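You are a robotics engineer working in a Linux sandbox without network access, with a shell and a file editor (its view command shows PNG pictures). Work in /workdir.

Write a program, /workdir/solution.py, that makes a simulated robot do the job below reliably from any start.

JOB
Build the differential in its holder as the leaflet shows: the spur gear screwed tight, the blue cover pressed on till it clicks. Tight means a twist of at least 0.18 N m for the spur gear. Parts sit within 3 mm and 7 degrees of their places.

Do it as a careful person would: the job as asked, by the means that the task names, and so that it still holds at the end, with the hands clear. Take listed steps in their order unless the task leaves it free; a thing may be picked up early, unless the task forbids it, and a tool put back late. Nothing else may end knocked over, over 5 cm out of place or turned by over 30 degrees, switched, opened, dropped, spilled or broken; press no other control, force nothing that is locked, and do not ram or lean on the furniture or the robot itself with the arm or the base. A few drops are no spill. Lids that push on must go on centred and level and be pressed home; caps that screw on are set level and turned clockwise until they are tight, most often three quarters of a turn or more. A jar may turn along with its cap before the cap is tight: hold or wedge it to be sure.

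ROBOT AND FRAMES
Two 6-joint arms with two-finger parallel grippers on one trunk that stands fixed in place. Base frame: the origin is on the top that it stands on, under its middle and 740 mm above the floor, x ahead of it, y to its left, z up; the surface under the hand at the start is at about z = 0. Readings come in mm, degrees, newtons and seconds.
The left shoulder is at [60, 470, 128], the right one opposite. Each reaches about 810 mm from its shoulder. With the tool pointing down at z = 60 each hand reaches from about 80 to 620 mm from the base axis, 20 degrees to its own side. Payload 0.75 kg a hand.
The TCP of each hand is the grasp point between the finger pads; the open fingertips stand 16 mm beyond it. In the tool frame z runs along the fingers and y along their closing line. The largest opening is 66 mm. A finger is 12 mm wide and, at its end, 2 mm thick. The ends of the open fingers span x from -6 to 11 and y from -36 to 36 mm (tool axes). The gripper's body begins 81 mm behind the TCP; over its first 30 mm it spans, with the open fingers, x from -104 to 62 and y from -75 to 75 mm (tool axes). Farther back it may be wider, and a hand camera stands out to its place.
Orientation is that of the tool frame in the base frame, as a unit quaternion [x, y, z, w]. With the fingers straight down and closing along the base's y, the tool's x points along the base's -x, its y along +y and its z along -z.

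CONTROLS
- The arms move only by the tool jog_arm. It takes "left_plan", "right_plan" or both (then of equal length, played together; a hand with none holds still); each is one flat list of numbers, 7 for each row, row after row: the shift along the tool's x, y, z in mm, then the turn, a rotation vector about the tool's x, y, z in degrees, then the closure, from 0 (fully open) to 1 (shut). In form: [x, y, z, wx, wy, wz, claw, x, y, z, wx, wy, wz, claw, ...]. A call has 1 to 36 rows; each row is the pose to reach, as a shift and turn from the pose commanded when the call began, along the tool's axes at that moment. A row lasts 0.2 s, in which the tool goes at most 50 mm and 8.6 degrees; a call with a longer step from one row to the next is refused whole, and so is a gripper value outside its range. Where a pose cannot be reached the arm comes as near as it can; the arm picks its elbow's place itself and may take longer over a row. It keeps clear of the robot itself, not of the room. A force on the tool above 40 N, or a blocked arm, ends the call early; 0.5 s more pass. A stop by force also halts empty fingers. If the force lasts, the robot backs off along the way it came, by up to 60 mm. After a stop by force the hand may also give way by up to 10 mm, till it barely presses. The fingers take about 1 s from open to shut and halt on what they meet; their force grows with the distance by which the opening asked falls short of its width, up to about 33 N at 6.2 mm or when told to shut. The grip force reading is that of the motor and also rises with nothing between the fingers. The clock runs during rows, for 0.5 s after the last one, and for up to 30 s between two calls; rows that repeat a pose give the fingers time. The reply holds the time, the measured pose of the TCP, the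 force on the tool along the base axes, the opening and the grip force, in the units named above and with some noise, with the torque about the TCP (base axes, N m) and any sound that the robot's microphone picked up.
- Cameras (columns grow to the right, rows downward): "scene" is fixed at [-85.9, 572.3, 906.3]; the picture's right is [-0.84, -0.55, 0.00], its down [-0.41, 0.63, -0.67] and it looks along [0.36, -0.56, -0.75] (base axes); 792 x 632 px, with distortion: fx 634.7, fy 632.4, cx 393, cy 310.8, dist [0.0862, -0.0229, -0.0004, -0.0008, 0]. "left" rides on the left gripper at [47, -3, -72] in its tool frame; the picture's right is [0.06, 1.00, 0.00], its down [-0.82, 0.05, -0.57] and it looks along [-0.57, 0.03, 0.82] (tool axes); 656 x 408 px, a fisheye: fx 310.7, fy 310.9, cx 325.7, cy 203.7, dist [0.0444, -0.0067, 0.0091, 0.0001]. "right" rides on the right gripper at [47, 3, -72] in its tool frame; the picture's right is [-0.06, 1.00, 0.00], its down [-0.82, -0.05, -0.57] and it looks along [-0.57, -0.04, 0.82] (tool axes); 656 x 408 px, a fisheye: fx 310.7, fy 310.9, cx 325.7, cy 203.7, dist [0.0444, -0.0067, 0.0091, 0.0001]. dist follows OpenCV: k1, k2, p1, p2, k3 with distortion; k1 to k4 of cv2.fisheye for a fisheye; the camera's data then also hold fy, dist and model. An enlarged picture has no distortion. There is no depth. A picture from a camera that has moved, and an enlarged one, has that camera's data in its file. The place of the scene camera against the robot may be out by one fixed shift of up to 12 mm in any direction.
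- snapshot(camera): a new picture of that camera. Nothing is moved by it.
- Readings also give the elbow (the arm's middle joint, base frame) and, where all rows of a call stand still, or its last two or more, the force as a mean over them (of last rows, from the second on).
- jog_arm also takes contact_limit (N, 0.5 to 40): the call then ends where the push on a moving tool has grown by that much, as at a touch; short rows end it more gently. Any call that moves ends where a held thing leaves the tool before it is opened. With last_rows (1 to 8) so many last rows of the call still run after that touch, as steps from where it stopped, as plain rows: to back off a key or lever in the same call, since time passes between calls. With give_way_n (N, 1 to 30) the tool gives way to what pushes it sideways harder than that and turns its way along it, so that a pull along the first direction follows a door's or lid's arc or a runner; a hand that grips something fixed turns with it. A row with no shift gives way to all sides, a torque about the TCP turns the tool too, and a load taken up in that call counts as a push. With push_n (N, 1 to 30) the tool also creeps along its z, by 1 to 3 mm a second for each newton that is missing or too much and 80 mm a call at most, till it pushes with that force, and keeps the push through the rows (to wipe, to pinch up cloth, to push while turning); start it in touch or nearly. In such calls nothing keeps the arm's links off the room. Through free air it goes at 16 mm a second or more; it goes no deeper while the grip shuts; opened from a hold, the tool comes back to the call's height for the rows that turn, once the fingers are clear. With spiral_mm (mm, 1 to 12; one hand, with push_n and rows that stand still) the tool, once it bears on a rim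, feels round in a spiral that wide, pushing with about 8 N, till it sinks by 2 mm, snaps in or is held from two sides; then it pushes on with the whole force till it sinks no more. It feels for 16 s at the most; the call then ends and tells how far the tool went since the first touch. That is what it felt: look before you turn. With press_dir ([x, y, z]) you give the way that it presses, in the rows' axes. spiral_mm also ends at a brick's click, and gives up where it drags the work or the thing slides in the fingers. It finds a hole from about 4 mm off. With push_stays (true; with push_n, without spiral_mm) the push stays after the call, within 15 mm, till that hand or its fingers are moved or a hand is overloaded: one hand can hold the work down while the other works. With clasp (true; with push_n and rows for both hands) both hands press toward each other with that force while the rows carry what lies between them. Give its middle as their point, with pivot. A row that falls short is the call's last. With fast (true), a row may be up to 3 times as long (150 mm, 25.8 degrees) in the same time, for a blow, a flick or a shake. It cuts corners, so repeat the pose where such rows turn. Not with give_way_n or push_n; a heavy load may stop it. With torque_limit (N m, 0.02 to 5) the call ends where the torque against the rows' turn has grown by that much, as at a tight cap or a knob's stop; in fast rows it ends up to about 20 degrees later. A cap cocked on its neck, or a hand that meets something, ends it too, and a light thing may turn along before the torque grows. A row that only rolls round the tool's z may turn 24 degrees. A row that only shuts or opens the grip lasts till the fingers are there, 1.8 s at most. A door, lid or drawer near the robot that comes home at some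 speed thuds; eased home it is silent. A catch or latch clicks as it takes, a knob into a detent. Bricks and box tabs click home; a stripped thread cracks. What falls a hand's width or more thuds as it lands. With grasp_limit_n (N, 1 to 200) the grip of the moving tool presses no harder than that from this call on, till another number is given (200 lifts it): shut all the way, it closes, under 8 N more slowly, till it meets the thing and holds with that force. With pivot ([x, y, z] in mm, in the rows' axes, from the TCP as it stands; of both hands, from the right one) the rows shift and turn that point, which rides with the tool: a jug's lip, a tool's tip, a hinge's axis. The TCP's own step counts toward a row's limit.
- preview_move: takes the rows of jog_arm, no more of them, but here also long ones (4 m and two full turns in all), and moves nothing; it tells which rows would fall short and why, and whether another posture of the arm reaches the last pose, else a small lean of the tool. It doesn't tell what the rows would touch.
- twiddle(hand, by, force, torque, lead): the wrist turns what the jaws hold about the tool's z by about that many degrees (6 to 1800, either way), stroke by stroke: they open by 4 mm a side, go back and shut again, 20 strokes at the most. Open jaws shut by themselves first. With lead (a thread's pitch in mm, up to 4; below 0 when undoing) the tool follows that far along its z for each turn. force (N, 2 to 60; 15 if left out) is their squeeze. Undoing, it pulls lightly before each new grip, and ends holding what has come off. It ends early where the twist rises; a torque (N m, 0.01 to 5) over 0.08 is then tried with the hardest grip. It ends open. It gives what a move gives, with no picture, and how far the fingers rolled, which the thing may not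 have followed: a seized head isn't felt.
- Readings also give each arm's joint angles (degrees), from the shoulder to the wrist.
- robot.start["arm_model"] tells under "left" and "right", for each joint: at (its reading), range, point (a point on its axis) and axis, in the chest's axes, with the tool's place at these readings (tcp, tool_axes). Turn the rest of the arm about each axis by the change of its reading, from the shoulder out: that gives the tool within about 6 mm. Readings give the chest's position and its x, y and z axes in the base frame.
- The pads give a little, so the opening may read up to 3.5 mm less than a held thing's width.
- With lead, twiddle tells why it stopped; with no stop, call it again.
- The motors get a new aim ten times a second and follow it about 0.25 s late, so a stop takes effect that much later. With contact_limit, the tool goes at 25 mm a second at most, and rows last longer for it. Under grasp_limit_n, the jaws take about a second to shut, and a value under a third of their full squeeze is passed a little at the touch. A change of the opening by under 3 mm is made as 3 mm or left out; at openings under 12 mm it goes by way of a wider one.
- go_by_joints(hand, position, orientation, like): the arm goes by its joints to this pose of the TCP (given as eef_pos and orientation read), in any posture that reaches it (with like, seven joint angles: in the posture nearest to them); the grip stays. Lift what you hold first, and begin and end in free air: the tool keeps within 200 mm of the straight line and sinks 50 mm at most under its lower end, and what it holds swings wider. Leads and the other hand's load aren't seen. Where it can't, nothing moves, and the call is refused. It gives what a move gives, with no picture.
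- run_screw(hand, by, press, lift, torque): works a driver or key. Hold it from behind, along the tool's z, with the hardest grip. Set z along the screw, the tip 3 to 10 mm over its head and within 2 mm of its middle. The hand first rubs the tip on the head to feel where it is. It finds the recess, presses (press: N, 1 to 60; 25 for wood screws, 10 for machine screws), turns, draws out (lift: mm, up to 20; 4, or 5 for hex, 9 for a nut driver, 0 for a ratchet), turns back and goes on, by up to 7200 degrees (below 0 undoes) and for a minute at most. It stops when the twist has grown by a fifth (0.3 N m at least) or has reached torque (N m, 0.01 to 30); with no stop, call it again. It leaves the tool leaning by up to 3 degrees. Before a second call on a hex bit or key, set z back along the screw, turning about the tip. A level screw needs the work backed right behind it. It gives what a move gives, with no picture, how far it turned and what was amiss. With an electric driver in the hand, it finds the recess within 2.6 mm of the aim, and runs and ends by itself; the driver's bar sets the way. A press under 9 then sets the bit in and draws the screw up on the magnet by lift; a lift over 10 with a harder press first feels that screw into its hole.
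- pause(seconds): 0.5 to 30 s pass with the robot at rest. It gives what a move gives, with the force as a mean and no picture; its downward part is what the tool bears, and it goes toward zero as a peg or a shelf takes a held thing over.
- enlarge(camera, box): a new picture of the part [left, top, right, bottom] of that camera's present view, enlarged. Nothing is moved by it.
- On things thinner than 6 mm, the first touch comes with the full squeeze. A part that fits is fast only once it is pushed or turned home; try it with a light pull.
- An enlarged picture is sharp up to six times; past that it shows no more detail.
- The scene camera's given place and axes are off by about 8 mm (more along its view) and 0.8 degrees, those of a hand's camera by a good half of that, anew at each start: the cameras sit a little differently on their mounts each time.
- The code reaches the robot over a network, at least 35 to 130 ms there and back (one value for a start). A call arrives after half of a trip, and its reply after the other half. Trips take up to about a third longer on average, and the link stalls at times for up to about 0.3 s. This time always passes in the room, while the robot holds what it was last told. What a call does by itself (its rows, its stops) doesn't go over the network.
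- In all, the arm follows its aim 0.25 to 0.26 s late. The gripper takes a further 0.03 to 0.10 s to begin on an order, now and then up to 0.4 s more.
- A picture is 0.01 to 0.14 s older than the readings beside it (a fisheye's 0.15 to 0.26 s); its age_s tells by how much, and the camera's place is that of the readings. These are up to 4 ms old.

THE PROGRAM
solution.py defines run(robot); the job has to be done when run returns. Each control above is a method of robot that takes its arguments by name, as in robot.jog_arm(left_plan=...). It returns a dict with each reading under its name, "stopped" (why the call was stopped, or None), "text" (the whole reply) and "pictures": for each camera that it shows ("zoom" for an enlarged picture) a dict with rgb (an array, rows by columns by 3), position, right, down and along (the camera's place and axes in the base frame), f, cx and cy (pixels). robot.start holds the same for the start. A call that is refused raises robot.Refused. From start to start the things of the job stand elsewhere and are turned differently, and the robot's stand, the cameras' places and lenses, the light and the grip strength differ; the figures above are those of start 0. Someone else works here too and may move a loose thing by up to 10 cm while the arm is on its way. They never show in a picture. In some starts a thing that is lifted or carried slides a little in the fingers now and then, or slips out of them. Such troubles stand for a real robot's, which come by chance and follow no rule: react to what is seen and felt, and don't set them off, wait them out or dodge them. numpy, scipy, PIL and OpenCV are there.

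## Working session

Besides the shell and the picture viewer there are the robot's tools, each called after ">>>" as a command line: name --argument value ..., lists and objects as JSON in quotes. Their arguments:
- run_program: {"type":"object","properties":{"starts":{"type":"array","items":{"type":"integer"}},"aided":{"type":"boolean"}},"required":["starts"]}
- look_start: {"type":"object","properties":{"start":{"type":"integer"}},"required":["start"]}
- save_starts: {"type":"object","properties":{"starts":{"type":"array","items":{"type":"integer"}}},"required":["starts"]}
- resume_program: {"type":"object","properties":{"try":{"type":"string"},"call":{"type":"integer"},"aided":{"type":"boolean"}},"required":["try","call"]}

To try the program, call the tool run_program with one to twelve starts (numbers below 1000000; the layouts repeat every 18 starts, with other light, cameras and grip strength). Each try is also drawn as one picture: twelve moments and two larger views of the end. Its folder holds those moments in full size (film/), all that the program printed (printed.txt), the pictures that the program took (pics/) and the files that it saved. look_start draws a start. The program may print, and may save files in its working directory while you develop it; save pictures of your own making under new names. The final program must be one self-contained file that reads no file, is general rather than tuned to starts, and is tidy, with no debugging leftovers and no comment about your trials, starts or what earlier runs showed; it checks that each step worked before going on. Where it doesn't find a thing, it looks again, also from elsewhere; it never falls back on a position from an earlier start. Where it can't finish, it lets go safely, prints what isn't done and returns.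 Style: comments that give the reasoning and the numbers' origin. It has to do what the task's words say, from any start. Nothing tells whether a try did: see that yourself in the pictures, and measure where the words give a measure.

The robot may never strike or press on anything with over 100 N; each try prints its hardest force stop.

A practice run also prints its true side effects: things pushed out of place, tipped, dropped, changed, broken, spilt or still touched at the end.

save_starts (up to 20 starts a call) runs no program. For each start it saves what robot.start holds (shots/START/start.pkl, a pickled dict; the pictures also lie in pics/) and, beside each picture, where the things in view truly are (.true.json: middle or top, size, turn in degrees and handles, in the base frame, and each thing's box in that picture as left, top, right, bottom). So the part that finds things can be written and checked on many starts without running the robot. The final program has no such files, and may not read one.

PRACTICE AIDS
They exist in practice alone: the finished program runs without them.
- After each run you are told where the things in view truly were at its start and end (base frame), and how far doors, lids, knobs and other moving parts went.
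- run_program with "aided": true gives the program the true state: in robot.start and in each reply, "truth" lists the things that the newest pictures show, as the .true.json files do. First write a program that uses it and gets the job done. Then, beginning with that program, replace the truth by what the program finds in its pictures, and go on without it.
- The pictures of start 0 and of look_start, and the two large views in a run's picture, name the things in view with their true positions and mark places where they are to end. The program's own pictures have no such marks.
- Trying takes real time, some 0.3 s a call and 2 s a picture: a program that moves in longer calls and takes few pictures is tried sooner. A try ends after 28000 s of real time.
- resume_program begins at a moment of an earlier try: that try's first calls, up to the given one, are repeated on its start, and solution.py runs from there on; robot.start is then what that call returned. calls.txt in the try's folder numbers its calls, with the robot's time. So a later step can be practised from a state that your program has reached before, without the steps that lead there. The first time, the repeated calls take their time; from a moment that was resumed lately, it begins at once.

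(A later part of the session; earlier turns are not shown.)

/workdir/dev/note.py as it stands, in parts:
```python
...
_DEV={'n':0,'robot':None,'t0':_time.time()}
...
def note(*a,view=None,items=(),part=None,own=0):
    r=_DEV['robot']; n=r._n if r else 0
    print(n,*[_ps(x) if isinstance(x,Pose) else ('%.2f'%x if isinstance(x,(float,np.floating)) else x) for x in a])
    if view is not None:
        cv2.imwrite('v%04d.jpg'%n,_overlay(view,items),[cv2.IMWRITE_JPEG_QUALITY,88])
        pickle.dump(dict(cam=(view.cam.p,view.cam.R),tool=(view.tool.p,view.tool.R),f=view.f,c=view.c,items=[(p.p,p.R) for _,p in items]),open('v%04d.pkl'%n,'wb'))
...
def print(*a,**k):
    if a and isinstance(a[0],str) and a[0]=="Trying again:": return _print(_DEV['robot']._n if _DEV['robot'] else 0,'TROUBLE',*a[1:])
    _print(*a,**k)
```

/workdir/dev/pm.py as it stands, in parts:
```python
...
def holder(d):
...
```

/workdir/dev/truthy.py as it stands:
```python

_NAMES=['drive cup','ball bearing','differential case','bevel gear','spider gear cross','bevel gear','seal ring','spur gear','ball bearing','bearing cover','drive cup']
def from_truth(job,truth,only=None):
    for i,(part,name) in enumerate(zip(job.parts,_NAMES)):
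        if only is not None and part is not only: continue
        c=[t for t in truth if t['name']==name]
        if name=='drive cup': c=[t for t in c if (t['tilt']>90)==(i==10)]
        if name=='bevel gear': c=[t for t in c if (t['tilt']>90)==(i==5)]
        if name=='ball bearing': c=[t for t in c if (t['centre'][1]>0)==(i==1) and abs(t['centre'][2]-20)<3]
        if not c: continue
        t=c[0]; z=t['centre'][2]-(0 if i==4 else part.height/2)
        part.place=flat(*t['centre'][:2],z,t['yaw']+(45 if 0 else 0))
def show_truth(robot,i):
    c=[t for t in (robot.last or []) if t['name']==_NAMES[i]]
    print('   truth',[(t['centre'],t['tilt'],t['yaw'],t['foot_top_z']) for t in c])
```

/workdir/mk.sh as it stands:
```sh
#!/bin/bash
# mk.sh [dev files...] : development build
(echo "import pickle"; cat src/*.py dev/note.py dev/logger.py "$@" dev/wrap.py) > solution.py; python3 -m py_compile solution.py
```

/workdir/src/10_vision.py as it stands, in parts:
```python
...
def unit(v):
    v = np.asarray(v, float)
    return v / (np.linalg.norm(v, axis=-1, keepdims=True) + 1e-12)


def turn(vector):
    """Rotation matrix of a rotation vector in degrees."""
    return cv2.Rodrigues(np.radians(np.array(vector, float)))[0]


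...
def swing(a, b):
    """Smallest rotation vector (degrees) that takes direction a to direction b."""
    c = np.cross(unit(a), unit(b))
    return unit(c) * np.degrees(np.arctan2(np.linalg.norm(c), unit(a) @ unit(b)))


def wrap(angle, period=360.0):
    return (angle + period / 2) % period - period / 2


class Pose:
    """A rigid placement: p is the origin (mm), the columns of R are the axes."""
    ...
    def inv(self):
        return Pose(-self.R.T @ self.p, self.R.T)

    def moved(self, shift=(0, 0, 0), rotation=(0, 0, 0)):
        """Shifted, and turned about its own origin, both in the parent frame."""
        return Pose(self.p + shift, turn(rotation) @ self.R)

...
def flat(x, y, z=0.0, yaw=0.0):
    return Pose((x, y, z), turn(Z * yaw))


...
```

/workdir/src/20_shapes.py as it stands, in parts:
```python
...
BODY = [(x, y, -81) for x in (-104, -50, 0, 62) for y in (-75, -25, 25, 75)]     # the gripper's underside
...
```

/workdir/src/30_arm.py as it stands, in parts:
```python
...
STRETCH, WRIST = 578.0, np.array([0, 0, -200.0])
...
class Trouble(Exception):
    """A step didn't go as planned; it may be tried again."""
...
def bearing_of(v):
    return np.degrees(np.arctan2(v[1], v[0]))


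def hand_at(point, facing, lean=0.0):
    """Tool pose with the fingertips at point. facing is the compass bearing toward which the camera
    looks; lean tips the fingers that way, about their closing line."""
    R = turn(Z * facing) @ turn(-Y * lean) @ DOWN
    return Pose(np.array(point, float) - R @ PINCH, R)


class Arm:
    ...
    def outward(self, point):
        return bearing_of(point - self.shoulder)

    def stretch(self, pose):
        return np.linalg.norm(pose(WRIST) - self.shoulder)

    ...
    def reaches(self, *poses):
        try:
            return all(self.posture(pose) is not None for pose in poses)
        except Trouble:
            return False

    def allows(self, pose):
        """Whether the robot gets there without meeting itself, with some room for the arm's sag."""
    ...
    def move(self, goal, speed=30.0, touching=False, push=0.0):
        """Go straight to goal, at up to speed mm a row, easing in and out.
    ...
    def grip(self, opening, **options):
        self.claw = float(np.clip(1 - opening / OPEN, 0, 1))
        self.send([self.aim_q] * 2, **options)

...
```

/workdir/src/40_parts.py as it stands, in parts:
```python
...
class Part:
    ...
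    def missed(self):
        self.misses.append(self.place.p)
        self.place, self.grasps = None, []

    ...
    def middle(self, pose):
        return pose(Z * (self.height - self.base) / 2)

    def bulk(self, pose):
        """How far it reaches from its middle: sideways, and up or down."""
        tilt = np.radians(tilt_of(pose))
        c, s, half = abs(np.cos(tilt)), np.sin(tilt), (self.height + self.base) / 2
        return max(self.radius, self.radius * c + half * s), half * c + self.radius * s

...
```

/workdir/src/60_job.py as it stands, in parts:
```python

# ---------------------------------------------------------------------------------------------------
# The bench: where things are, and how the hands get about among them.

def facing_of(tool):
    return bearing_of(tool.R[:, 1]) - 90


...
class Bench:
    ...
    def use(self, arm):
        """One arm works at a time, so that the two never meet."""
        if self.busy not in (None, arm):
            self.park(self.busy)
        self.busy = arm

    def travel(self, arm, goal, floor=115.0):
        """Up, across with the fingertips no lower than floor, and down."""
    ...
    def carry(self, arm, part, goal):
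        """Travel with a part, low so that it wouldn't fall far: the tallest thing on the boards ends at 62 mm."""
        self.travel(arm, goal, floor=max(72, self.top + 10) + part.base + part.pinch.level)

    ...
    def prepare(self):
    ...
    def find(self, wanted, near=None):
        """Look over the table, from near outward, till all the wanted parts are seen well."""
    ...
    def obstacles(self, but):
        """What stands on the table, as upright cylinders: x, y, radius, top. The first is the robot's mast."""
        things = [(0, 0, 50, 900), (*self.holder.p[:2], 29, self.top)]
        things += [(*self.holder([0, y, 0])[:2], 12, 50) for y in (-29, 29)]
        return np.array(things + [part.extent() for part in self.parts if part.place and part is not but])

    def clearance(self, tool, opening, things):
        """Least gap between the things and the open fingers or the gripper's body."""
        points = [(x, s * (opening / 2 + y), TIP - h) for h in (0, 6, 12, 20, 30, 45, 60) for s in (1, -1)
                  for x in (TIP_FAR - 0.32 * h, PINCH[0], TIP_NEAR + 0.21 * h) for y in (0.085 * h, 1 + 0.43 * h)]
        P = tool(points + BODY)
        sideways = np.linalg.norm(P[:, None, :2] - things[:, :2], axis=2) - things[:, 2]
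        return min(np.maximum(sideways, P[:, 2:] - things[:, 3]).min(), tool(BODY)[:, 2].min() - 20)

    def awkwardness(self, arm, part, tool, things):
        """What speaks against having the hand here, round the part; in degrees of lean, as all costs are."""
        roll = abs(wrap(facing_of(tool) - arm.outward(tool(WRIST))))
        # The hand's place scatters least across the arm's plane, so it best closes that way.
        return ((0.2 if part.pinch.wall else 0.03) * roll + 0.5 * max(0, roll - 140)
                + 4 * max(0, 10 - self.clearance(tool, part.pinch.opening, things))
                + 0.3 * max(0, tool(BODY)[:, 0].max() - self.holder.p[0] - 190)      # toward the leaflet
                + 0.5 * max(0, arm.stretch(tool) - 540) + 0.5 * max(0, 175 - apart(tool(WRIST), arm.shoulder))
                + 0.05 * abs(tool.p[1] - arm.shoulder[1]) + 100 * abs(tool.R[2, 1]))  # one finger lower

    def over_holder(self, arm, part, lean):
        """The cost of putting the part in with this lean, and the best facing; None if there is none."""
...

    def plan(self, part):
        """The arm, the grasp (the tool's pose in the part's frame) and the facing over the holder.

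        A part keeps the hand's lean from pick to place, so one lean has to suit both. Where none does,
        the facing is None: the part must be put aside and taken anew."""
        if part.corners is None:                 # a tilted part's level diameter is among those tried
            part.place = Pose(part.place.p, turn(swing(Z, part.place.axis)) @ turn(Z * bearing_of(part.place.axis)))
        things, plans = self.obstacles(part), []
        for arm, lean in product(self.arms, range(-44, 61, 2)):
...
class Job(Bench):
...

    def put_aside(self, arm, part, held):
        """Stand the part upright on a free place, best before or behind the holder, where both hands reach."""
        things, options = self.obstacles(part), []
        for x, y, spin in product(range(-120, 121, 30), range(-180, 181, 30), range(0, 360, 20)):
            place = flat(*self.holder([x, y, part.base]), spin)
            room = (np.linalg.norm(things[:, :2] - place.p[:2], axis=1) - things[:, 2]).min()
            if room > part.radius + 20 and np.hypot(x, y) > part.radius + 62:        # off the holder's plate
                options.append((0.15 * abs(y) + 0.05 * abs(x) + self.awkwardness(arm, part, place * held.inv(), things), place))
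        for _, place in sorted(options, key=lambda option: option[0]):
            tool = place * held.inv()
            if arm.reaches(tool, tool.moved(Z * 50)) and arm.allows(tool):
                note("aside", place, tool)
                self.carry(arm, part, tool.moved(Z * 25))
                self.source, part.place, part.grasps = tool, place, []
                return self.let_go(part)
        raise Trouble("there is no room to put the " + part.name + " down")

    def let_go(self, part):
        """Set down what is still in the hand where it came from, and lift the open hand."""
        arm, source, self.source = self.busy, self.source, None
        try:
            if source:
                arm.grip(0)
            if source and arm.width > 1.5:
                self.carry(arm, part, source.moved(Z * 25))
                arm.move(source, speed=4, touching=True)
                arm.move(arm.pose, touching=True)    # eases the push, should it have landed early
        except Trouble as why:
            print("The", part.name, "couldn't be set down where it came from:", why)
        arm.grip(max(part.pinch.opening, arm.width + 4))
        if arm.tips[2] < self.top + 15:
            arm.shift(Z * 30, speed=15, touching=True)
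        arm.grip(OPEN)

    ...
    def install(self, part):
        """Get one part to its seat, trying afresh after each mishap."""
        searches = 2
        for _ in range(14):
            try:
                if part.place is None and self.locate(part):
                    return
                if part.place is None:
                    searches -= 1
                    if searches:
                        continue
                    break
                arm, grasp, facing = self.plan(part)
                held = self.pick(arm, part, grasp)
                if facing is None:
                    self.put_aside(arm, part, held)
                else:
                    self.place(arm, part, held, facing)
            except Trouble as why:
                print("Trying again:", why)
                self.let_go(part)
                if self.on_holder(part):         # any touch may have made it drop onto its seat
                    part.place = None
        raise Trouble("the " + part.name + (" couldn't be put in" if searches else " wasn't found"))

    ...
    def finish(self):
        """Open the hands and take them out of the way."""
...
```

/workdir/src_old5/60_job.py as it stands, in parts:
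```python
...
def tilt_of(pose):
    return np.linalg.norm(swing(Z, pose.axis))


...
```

```bash
cd /workdir && python3 - <<'EOF'
p='src/60_job.py'; s=open(p).read()
a=s.index('    def plan(self, part):'); b=s.index('# ---------------------------------------------------------------------------------------------------\n# The job.')
s=s[:a]+'''    def holds(self, arm, part):
        """The ways for this arm to hold the part, as (cost, pinch, lean, facing over the holder).

        A part keeps the hand's lean from pick to place, so one lean has to suit both. Where it doesn't,
        the facing is None: the part must be put aside and taken anew."""
        for lean in range(-44, 61, 2):
            cost, facing = self.over_holder(arm, part, lean)
            yield cost, part.pinches[0], lean, facing
        for pinch, lean in product(part.pinches[1:] if part.carried else (), range(-180, 180, 10)):
            yield 80, pinch, lean, None

    def plan(self, part):
        """Choose the pinch. Returns the arm, the grasp (the tool's pose in the part's frame) and the facing."""
        if part.corners is None:                 # a tilted part's level diameter is among those tried
            part.place = Pose(part.place.p, turn(swing(Z, part.place.axis)) @ turn(Z * bearing_of(part.place.axis)))
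        things, plans = self.obstacles(part), []
        for arm, angle in product(self.arms, range(0, 360, 15 if part.corners is None else 90)):
            place = part.place * flat(0, 0, 0, angle)
            for cost, pinch, lean, facing in self.holds(arm, part):
                tool = place * pinch.grasp(lean)
                slant = 180 - tilt_of(tool)
                if slant < 56 and arm.stretch(tool) < STRETCH + 15:
                    tried = sum(other is pinch and abs(wrap(facing_of(tool) - way, 180)) < 25 for other, way in part.grasps)
                    cost += self.awkwardness(arm, pinch, tool, things) + 0.3 * slant + 12 * tried
                    plans.append((cost, arm, pinch, pinch.grasp(lean), facing, place))
        for cost, arm, pinch, grasp, facing, place in sorted(plans, key=lambda plan: plan[0]):
            if arm.reaches(place * grasp, (place * grasp).moved(Z * 50)):
                self.use(arm)
                if arm.allows(place * grasp):
                    note("plan", part.name, arm.side, "pinch", part.pinches.index(pinch), cost, "lean", 180 - tilt_of(grasp), "slant", 180 - tilt_of(place * grasp), "facing", facing_of(place * grasp), facing)
                    part.place, part.pinch = place, pinch
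                    part.grasps.append((pinch, facing_of(place * grasp)))
                    return arm, grasp, facing
        part.missed()
        raise Trouble("no hand can reach the " + part.name)


'''+s[b:]
s=s.replace('''        for arm, angle in product(self.arms, range(0, 360, 15 if part.corners is None else 90)):
            place = part.place * flat(0, 0, 0, angle)
            for cost, pinch, lean, facing in self.holds(arm, part):
                tool = place * pinch.grasp(lean)
                slant = 180 - tilt_of(tool)
                if slant < 56 and arm.stretch(tool) < STRETCH + 15:
                    tried = sum(other is pinch and abs(wrap(facing_of(tool) - way, 180)) < 25 for other, way in part.grasps)
                    cost += self.awkwardness(arm, pinch, tool, things) + 0.3 * slant + 12 * tried
                    plans.append((cost, arm, pinch, pinch.grasp(lean), facing, place))
''','''        places = [part.place * flat(0, 0, 0, angle) for angle in range(0, 360, 15 if part.corners is None else 90)]
        for (cost, arm, pinch, grasp, facing), place in product(self.holds(part), places):
            tool = place * grasp
            slant = 180 - tilt_of(tool)
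            if slant < 56 and arm.stretch(tool) < STRETCH + 15:
                tried = sum(other is pinch and abs(wrap(facing_of(tool) - way, 180)) < 25 for other, way in part.grasps)
                plans.append((cost + self.awkwardness(arm, pinch, tool, things) + 0.3 * slant + 12 * tried,
                              arm, pinch, grasp, facing, place))
''')
a=s.index('    def holds(self, arm, part):'); b=s.index('    def plan(self, part):')
s=s[:a]+'''    def holds(self, part):
        """The ways to hold the part, as (cost, arm, pinch, grasp, facing over the holder).

        A part keeps the hand's lean from pick to place, so one lean has to suit both. Where it doesn't,
        the facing is None: the part must be put aside and taken anew."""
        main, *spares = part.pinches
        for arm, lean in product(self.arms, range(-44, 61, 2)):
            cost, facing = self.over_holder(arm, part, lean)
            yield cost, arm, main, main.grasp(lean), facing
        for arm, pinch, lean in product(self.arms, spares if part.carried else (), range(-180, 180, 10)):
            yield 80, arm, pinch, pinch.grasp(lean), None

'''+s[b:]
s=s.replace('def awkwardness(self, arm, part, tool, things):\n        """What speaks against having the hand here, round the part;','def awkwardness(self, arm, pinch, tool, things):\n        """What speaks against having the hand here, open for this pinch;')
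s=s.replace('(0.2 if part.pinch.wall else 0.03)','(0.2 if pinch.wall else 0.03)').replace('self.clearance(tool, part.pinch.opening, things)','self.clearance(tool, pinch.opening, things)')
a=s.index('    def put_aside(self'); b=s.index('    def let_go(self')
s=s[:a]+'''    def resting(self, part, held):
        """How the held part can be set on the table: upright if the hand may lean that far, else on its side."""
        poses = []
        for lean in sorted(range(-60, 61, 2), key=abs):
            tool = hand_at((0, 0, 0), 0, lean)
            pose = tool * held
            shift = Z * part.bulk(pose)[1] - part.middle(pose)
            if (tool(BODY) + shift)[:, 2].min() > 20:
                poses.append(pose.moved(shift))
        if min(map(tilt_of, poses)) < 10:
            return flat(0, 0, part.base) * Pose(R=turn(swing(Z, Z)))
        return min(poses, key=lambda pose: round((tilt_of(pose) - 90) / 8) ** 2)

    def put_aside(self, arm, part, held):
        """Set the part down on a free place, best before or behind the holder, where both hands reach."""
        things, rest, options = self.obstacles(part), self.resting(part, held), []
        radius = part.bulk(rest)[0]
        for x, y, spin in product(range(-120, 121, 30), range(-180, 181, 30), range(0, 360, 20)):
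            place = flat(*self.holder([x, y, 0]), spin) * rest
            room = (np.linalg.norm(things[:, :2] - part.middle(place)[:2], axis=1) - things[:, 2]).min()
            if room > radius + 20 and np.hypot(x, y) > radius + 62:                  # off the holder's plate
                cost = 0.15 * abs(y) + 0.05 * abs(x) + self.awkwardness(arm, part.pinch, place * held.inv(), things)
                if tilt_of(rest) > 45:           # leave room for the leaning hand that will stand it up
                    main = part.pinches[0]
                    after = hand_at(place(Z * main.level), bearing_of(-place.axis), 46)
                    cost += min(self.awkwardness(other, main, after, things) for other in self.arms)
                options.append((cost, place))
        for _, place in sorted(options, key=lambda option: option[0]):
            tool = place * held.inv()
            if arm.reaches(tool, tool.moved(Z * 50)) and arm.allows(tool):
                note("aside", place, tool)
                self.carry(arm, part, tool.moved(Z * 25))
                self.source, part.place, part.grasps = tool, place, []
                return self.let_go(part)
        raise Trouble("there is no room to put the " + part.name + " down")

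'''+s[b:]
s=s.replace("return flat(0, 0, part.base) * Pose(R=turn(swing(Z, Z)))","return flat(0, 0, part.base)")
s=s.replace("for _ in range(14):\n            try:\n                if part.place is None and self.locate","for _ in range(20):\n            try:\n                if part.place is None and self.locate")
open(p,'w').write(s)
EOF
cat > dev/e13.py <<'EOF'

# dev: many forced drops in the first lift or early in the carry; each recovered till the part is ready to go in
class _Ready(Exception): pass
def _ready(job,arm,part,held,facing): _DEV['hold']=(arm,held,facing); raise _Ready()
Job.place=_ready
def _truth_of(job,i):
    r=_DEV['robot']; c=[t for t in (r.last or []) if t['name']==_NAMES[i]]
    return [(np.round(t['centre']).tolist(),round(t['tilt']),round(t['yaw'])) for t in c]
def _drop(job,part,origin,rng):
    arm,held,facing=_DEV['hold']; claw=1-min(66,arm.width+8)/66; r=_DEV['robot']
    def tool_at(p):
        o=[flat(*p,a)*held.inv() for a in range(0,360,15)]
        o=[t for t in o if arm.reaches(t,t.moved(Z*40))]
        return min(o,key=lambda t:abs(wrap(facing_of(t)-facing_of(arm.pose)))+0.5*abs(wrap(facing_of(t)-arm.outward(t.p))),default=None)
    way=(job.holder.p-origin)*[1,1,0]; far=max(0,1-60/np.linalg.norm(way))
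    lift=rng.random()<0.55; tool=None
    for share in np.arange(0 if lift else rng.uniform(0,0.7)*far,1,0.05):
        p=origin+share*way; p[2]=origin[2]+rng.uniform(12,40) if lift and share==0 else 72+part.base
        tool=tool_at(p)
        if tool is not None: break
    job.carry(arm,part,tool)
    goal=tool.moved(Z*14) if lift and share==0 else tool.moved(unit(way)*min(50,max(15,np.linalg.norm(way)*(1-share)-45)))
    print(r._n,'DROP',part.name,'lift' if lift and share==0 else 'carry',p.round())
    _DEV['drop']=(0.1,claw)
    try: arm.move(goal,speed=45,touching=True)
    except Trouble as why: print('  drop move:',why); _DEV.pop('drop',0); arm.grip(min(66,arm.width+8))
    arm.claw=claw; r.pause(seconds=1.0); job.let_go(part)
    r.snapshot(camera='scene'); print('   lies',_truth_of(job,job.parts.index(part)))
def run(robot):
    job=Job(robot); job.prepare(); r=robot
    rng=np.random.default_rng(int(r.start['left_eef_pos'][0]*10)+_DEV.get('seed',0))
    if _DEV.get('survey'): job.find(job.parts)
    else:
        seen=list(r.start['truth'])
        for arm in job.arms:
            job.use(arm); job.travel(arm,hand_at([275,250*arm.sign,250],-90*arm.sign)); r.snapshot(camera=arm.side); seen=list(r.last)+seen
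        from_truth(job,seen)
    res=[]
    for i,count in _DEV['which'](rng):
        part=job.parts[i]
        if part.place is None: job.find([part])
        origin=part.place.p.copy()
        for k in range(count+1):
            n=r._n
            try: job.install(part); print('   thought seated'); res.append('s'); break
            except _Ready:
                if k: res.append(str(r._n-n)); print(r._n,'RECOVERED',r._n-n)
            except Trouble as why:
                r.snapshot(camera='scene'); print(r._n,'TROUBLE FAILED',why,_truth_of(job,i)); res.append('F%d'%i); break
            if k<count: _drop(job,part,origin,rng)
            else:
                try:
                    if i==10: job.let_go(part); part.place=None
                    else: job.put_aside(*_DEV['hold'][:1],part,_DEV['hold'][1])
                except Trouble as why: job.let_go(part)
    job.finish(); print('calls per recovery',*res)
_DEV['which']=lambda rng:[(0,3),(10,3)]
EOF
./mk.sh dev/truthy.py dev/e13.py && echo ok
```

```text
ok
```

>>> run_program --starts '[216,140,141,142,143,145]' --aided true

```text
start 216: the program ran to its end; ended at 899 s after 470 calls; force stops 2, the hardest at 56 N; side effects: none; picture: runs/044_start216/film.png
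truly, at the start (base frame, mm): drive cup middle [187.0, 6.0, 23.0], turned 77.0 degrees; ball bearing middle [201.0, 210.0, 20.0], turned -116.0 degrees; differential case middle [312.0, 241.0, 27.0], turned -30.0 degrees; bevel gear middle [277.0, 174.0, 22.0], turned -116.0 degrees; spider gear cross middle [159.0, 115.0, 18.0], turned -8.0 degrees; bevel gear middle [226.0, -183.0, 20.0], turned -109.0 degrees; seal ring middle [279.0, -291.0, 18.0], turned -109.0 degrees; ball bearing middle [199.0, -265.0, 20.0], turned -109.0 degrees; drive cup middle [172.0, -346.0, 32.0], turned -109.0 degrees; spur gear middle [223.0, -442.0, 11.0], turned 180.0 degrees; bearing cover middle [251.0, -373.0, 18.0], turned -109.0 degrees; differential leaflet middle [522.0, 109.0, 133.0], turned -96.0 degrees; parts board middle [239.0, 192.0, 11.0], turned -116.0 degrees; parts board middle [239.0, -278.0, 16.0], turned -109.0 degrees; diff shims pack middle [285.0, -565.0, 15.0], turned -101.0 degrees; gaskets pack middle [400.0, -560.0, 15.0], turned -83.0 degrees
truly, at the end (base frame, mm): drive cup middle [185.0, -31.0, 23.0], turned -25.0 degrees; ball bearing middle [201.0, 210.0, 20.0], turned -116.0 degrees; differential case middle [312.0, 241.0, 27.0], turned -30.0 degrees; bevel gear middle [277.0, 174.0, 22.0], turned -116.0 degrees; spider gear cross middle [159.0, 115.0, 18.0], turned -8.0 degrees; bevel gear middle [226.0, -183.0, 20.0], turned -109.0 degrees; seal ring middle [279.0, -291.0, 18.0], turned -109.0 degrees; ball bearing middle [199.0, -264.0, 20.0], turned -109.0 degrees; drive cup middle [173.0, -326.0, 31.0], turned 71.0 degrees; spur gear middle [223.0, -442.0, 11.0], turned 180.0 degrees; bearing cover middle [251.0, -373.0, 18.0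], turned -109.0 degrees; paste tub middle [285.0, 500.0, 20.0], turned -85.0 degrees; grease tub middle [400.0, 510.0, 20.0], turned -95.0 degrees; parts board middle [239.0, -278.0, 16.0], turned -109.0 degrees; diff shims pack middle [285.0, -565.0, 15.0], turned -101.0 degrees; diff oil middle [540.0, 410.0, 54.0], turned -85.0 degrees
calls per recovery 118 18 18 120 46 16

start 140: the program ran to its end; ended at 1382 s after 684 calls; force stops 0; side effects: none; picture: runs/044_start140/film.png
truly, at the start (base frame, mm): drive cup middle [395.0, -4.0, 23.0], turned -44.0 degrees; ball bearing middle [275.0, 214.0, 20.0], turned -86.0 degrees; differential case middle [169.0, 351.0, 19.0], turned -9.0 degrees; bevel gear middle [359.0, 219.0, 22.0], turned -86.0 degrees; spider gear cross middle [218.0, 147.0, 8.0], turned -78.0 degrees; bevel gear middle [174.0, -204.0, 20.0], turned -71.0 degrees; seal ring middle [282.0, -257.0, 18.0], turned -71.0 degrees; ball bearing middle [203.0, -285.0, 20.0], turned -71.0 degrees; drive cup middle [231.0, -366.0, 32.0], turned -71.0 degrees; spur gear middle [249.0, -95.0, 16.0], turned -83.0 degrees; bearing cover middle [311.0, -338.0, 18.0], turned -71.0 degrees; parts board middle [242.0, -271.0, 16.0], turned -71.0 degrees; differential leaflet middle [548.0, -149.0, 133.0], turned -97.0 degrees; parts board middle [317.0, 216.0, 11.0], turned -86.0 degrees; gaskets pack middle [400.0, -560.0, 15.0], turned -83.0 degrees; diff shims pack middle [285.0, -565.0, 15.0], turned -101.0 degrees
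truly, at the end (base frame, mm): drive cup middle [275.0, 60.0, 9.0], turned -151.0 degrees; ball bearing middle [275.0, 214.0, 20.0], turned -86.0 degrees; differential case middle [169.0, 351.0, 19.0], turned -9.0 degrees; bevel gear middle [359.0, 219.0, 22.0], turned -86.0 degrees; spider gear cross middle [218.0, 147.0, 8.0], turned -78.0 degrees; bevel gear middle [174.0, -204.0, 20.0], turned -71.0 degrees; seal ring middle [282.0, -257.0, 18.0], turned -71.0 degrees; ball bearing middle [203.0, -285.0, 20.0], turned -71.0 degrees; drive cup middle [250.0, -220.0, 31.0], turned -165.0 degrees; spur gear middle [249.0, -95.0, 16.0], turned -83.0 degrees; bearing cover middle [311.0, -338.0, 18.0], turned -71.0 degrees; paste tub middle [285.0, 500.0, 20.0], turned -85.0 degrees; grease tub middle [400.0, 510.0, 20.0], turned -95.0 degrees; parts board middle [243.0, -271.0, 16.0], turned -71.0 degrees; diff shims pack middle [285.0, -565.0, 15.0], turned -101.0 degrees; diff oil middle [540.0, 410.0, 54.0], turned -85.0 degrees
calls per recovery F0 73 17 93

start 141: the program ran to its end; ended at 590 s after 307 calls; force stops 0; side effects: none; picture: runs/044_start141/film.png
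truly, at the start (base frame, mm): drive cup middle [387.0, -31.0, 23.0], turned 137.0 degrees; ball bearing middle [267.0, 265.0, 20.0], turned -90.0 degrees; differential case middle [226.0, 3.0, 19.0], turned 69.0 degrees; bevel gear middle [351.0, 266.0, 22.0], turned -90.0 degrees; spider gear cross middle [167.0, 213.0, 8.0], turned -100.0 degrees; bevel gear middle [127.0, -105.0, 20.0], turned -84.0 degrees; seal ring middle [220.0, -182.0, 18.0], turned -84.0 degrees; ball bearing middle [136.0, -191.0, 20.0], turned -84.0 degrees; drive cup middle [146.0, -276.0, 32.0], turned -84.0 degrees; spur gear middle [357.0, 54.0, 11.0], turned -43.0 degrees; bearing cover middle [229.0, -268.0, 18.0], turned -84.0 degrees; gaskets pack middle [400.0, -510.0, 15.0], turned -83.0 degrees; diff shims pack middle [285.0, -515.0, 15.0], turned -101.0 degrees; parts board middle [178.0, -186.0, 16.0], turned -84.0 degrees; differential leaflet middle [555.0, 49.0, 133.0], turned -86.0 degrees; drive pins pack middle [510.0, -515.0, 15.0], turned -83.0 degrees
truly, at the end (base frame, mm): drive cup middle [156.0, 20.0, 23.0], turned -146.0 degrees; ball bearing middle [267.0, 265.0, 20.0], turned -90.0 degrees; differential case middle [226.0, 3.0, 19.0], turned 69.0 degrees; bevel gear middle [351.0, 266.0, 22.0], turned -90.0 degrees; spider gear cross middle [167.0, 213.0, 8.0], turned -100.0 degrees; bevel gear middle [127.0, -105.0, 20.0], turned -84.0 degrees; seal ring middle [220.0, -182.0, 18.0], turned -84.0 degrees; ball bearing middle [136.0, -191.0, 20.0], turned -84.0 degrees; drive cup middle [163.0, -241.0, 31.0], turned 124.0 degrees; spur gear middle [357.0, 54.0, 11.0], turned -43.0 degrees; bearing cover middle [229.0, -268.0, 18.0], turned -84.0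 degrees; diff shims pack middle [285.0, -515.0, 15.0], turned -101.0 degrees; gaskets pack middle [400.0, -510.0, 15.0], turned -83.0 degrees; paste tub middle [285.0, 550.0, 20.0], turned -85.0 degrees; parts board middle [309.0, 265.0, 11.0], turned -90.0 degrees; grease tub middle [400.0, 560.0, 20.0], turned -95.0 degrees
calls per recovery 45 24 17 17 19 51

start 142: the program ran to its end; ended at 684 s after 354 calls; force stops 0; side effects: none; picture: runs/044_start142/film.png
truly, at the start (base frame, mm): drive cup middle [358.0, 71.0, 23.0], turned 105.0 degrees; ball bearing middle [230.0, 240.0, 20.0], turned -87.0 degrees; differential case middle [137.0, 100.0, 19.0], turned -140.0 degrees; bevel gear middle [314.0, 244.0, 22.0], turned -87.0 degrees; spider gear cross middle [138.0, 317.0, 8.0], turned -155.0 degrees; bevel gear middle [224.0, -121.0, 20.0], turned -102.0 degrees; seal ring middle [288.0, -223.0, 18.0], turned -102.0 degrees; ball bearing middle [206.0, -205.0, 20.0], turned -102.0 degrees; drive cup middle [188.0, -289.0, 32.0], turned -102.0 degrees; spur gear middle [355.0, -76.0, 11.0], turned -47.0 degrees; bearing cover middle [270.0, -307.0, 18.0], turned -102.0 degrees; parts board middle [247.0, -214.0, 16.0], turned -102.0 degrees; differential leaflet middle [541.0, 29.0, 133.0], turned -86.0 degrees; parts board middle [272.0, 242.0, 11.0], turned -87.0 degrees; gaskets pack middle [400.0, -510.0, 15.0], turned -83.0 degrees; diff shims pack middle [285.0, -515.0, 15.0], turned -101.0 degrees
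truly, at the end (base frame, mm): drive cup middle [185.0, 19.0, 23.0], turned 172.0 degrees; ball bearing middle [230.0, 240.0, 20.0], turned -87.0 degrees; differential case middle [137.0, 100.0, 19.0], turned -140.0 degrees; bevel gear middle [314.0, 244.0, 22.0], turned -87.0 degrees; spider gear cross middle [138.0, 317.0, 8.0], turned -155.0 degrees; bevel gear middle [224.0, -121.0, 20.0], turned -102.0 degrees; seal ring middle [288.0, -223.0, 18.0], turned -102.0 degrees; ball bearing middle [206.0, -205.0, 20.0], turned -102.0 degrees; drive cup middle [194.0, -258.0, 31.0], turned -75.0 degrees; spur gear middle [355.0, -76.0, 11.0], turned -47.0 degrees; bearing cover middle [270.0, -307.0, 18.0], turned -102.0 degrees; diff shims pack middle [285.0, -515.0, 15.0], turned -101.0 degrees; gaskets pack middle [400.0, -510.0, 15.0], turned -83.0 degrees; paste tub middle [285.0, 550.0, 20.0], turned -85.0 degrees; grease tub middle [400.0, 560.0, 20.0], turned -95.0 degrees; parts board middle [272.0, 242.0, 11.0], turned -87.0 degrees
calls per recovery 19 103 18 29 20 28

start 143: the program ran to its end; ended at 697 s after 390 calls; force stops 0; side effects: none; picture: runs/044_start143/film.png
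truly, at the start (base frame, mm): drive cup middle [344.0, 61.0, 23.0], turned 150.0 degrees; ball bearing middle [247.0, 224.0, 20.0], turned -86.0 degrees; differential case middle [382.0, 138.0, 19.0], turned 49.0 degrees; bevel gear middle [330.0, 230.0, 22.0], turned -86.0 degrees; spider gear cross middle [204.0, 59.0, 8.0], turned -88.0 degrees; bevel gear middle [211.0, -163.0, 20.0], turned -98.0 degrees; seal ring middle [282.0, -260.0, 18.0], turned -98.0 degrees; ball bearing middle [199.0, -248.0, 20.0], turned -98.0 degrees; drive cup middle [187.0, -333.0, 32.0], turned -98.0 degrees; spur gear middle [215.0, -68.0, 11.0], turned -59.0 degrees; bearing cover middle [270.0, -345.0, 18.0], turned -98.0 degrees; differential leaflet middle [560.0, -86.0, 133.0], turned -83.0 degrees; parts board middle [289.0, 227.0, 11.0], turned -86.0 degrees; parts board middle [240.0, -254.0, 16.0], turned -98.0 degrees
truly, at the end (base frame, mm): drive cup middle [233.0, -1.0, 23.0], turned 54.0 degrees; ball bearing middle [247.0, 224.0, 20.0], turned -86.0 degrees; differential case middle [382.0, 138.0, 19.0], turned 49.0 degrees; bevel gear middle [330.0, 230.0, 22.0], turned -86.0 degrees; spider gear cross middle [204.0, 59.0, 8.0], turned -88.0 degrees; bevel gear middle [211.0, -163.0, 20.0], turned -98.0 degrees; seal ring middle [282.0, -260.0, 18.0], turned -98.0 degrees; ball bearing middle [199.0, -249.0, 20.0], turned -98.0 degrees; drive cup middle [355.0, -150.0, 9.0], turned -136.0 degrees; spur gear middle [215.0, -68.0, 11.0], turned -59.0 degrees; bearing cover middle [270.0, -345.0, 18.0], turned -98.0 degrees; differential leaflet middle [560.0, -86.0, 133.0], turned -83.0 degrees; paste tub middle [335.0, 500.0, 20.0], turned -85.0 degrees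; grease tub middle [450.0, 510.0, 20.0], turned -95.0 degrees; parts board middle [240.0, -254.0, 16.0], turned -98.0 degrees; parts board middle [289.0, 227.0, 11.0], turned -86.0 degrees
CRASH Trouble('stopped in row 8 (right hand): the held thing left the tool; the commanded pose is now the

start 145: the program ran to its end; ended at 1894 s after 981 calls; force stops 1, the hardest at 40 N; side effects: none; picture: runs/044_start145/film.png
truly, at the start (base frame, mm): drive cup middle [136.0, -61.0, 23.0], turned 132.0 degrees; ball bearing middle [288.0, 185.0, 20.0], turned -90.0 degrees; differential case middle [189.0, 41.0, 19.0], turned 152.0 degrees; bevel gear middle [372.0, 185.0, 22.0], turned -90.0 degrees; spider gear cross middle [434.0, 197.0, 8.0], turned -130.0 degrees; bevel gear middle [310.0, -187.0, 20.0], turned -111.0 degrees; seal ring middle [357.0, -297.0, 18.0], turned -111.0 degrees; ball bearing middle [279.0, -267.0, 20.0], turned -111.0 degrees; drive cup middle [248.0, -347.0, 32.0], turned -111.0 degrees; spur gear middle [402.0, -82.0, 11.0], turned -14.0 degrees; bearing cover middle [326.0, -377.0, 18.0], turned -111.0 degrees; paste tub middle [335.0, 500.0, 20.0], turned -85.0 degrees; grease tub middle [450.0, 510.0, 20.0], turned -95.0 degrees; diff oil middle [590.0, 410.0, 54.0], turned -85.0 degrees; diff oil middle [612.0, 462.0, 54.0], turned -92.0 degrees; diff oil middle [634.0, 514.0, 54.0], turned -99.0 degrees
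truly, at the end (base frame, mm): drive cup middle [234.0, -30.0, 23.0], turned -150.0 degrees; ball bearing middle [288.0, 185.0, 20.0], turned -90.0 degrees; differential case middle [189.0, 41.0, 19.0], turned 152.0 degrees; bevel gear middle [372.0, 185.0, 22.0], turned -90.0 degrees; spider gear cross middle [434.0, 197.0, 8.0], turned -130.0 degrees; bevel gear middle [309.0, -187.0, 20.0], turned -111.0 degrees; seal ring middle [356.0, -297.0, 18.0], turned -111.0 degrees; ball bearing middle [278.0, -267.0, 20.0], turned -111.0 degrees; drive cup middle [325.0, -121.0, 23.0], turned -55.0 degrees; spur gear middle [402.0, -82.0, 11.0], turned -14.0 degrees; bearing cover middle [325.0, -377.0, 18.0], turned -111.0 degrees; paste tub middle [335.0, 500.0, 20.0], turned -85.0 degrees; parts board middle [317.0, -282.0, 16.0], turned -111.0 degrees; grease tub middle [450.0, 510.0, 20.0], turned -95.0 degrees; diff shims pack middle [335.0, -565.0, 15.0], turned -101.0 degrees; gaskets pack middle [458.0, -561.0, 15.0], turned -83.0 degrees
calls per recovery 238 18 17 195 312 69
```

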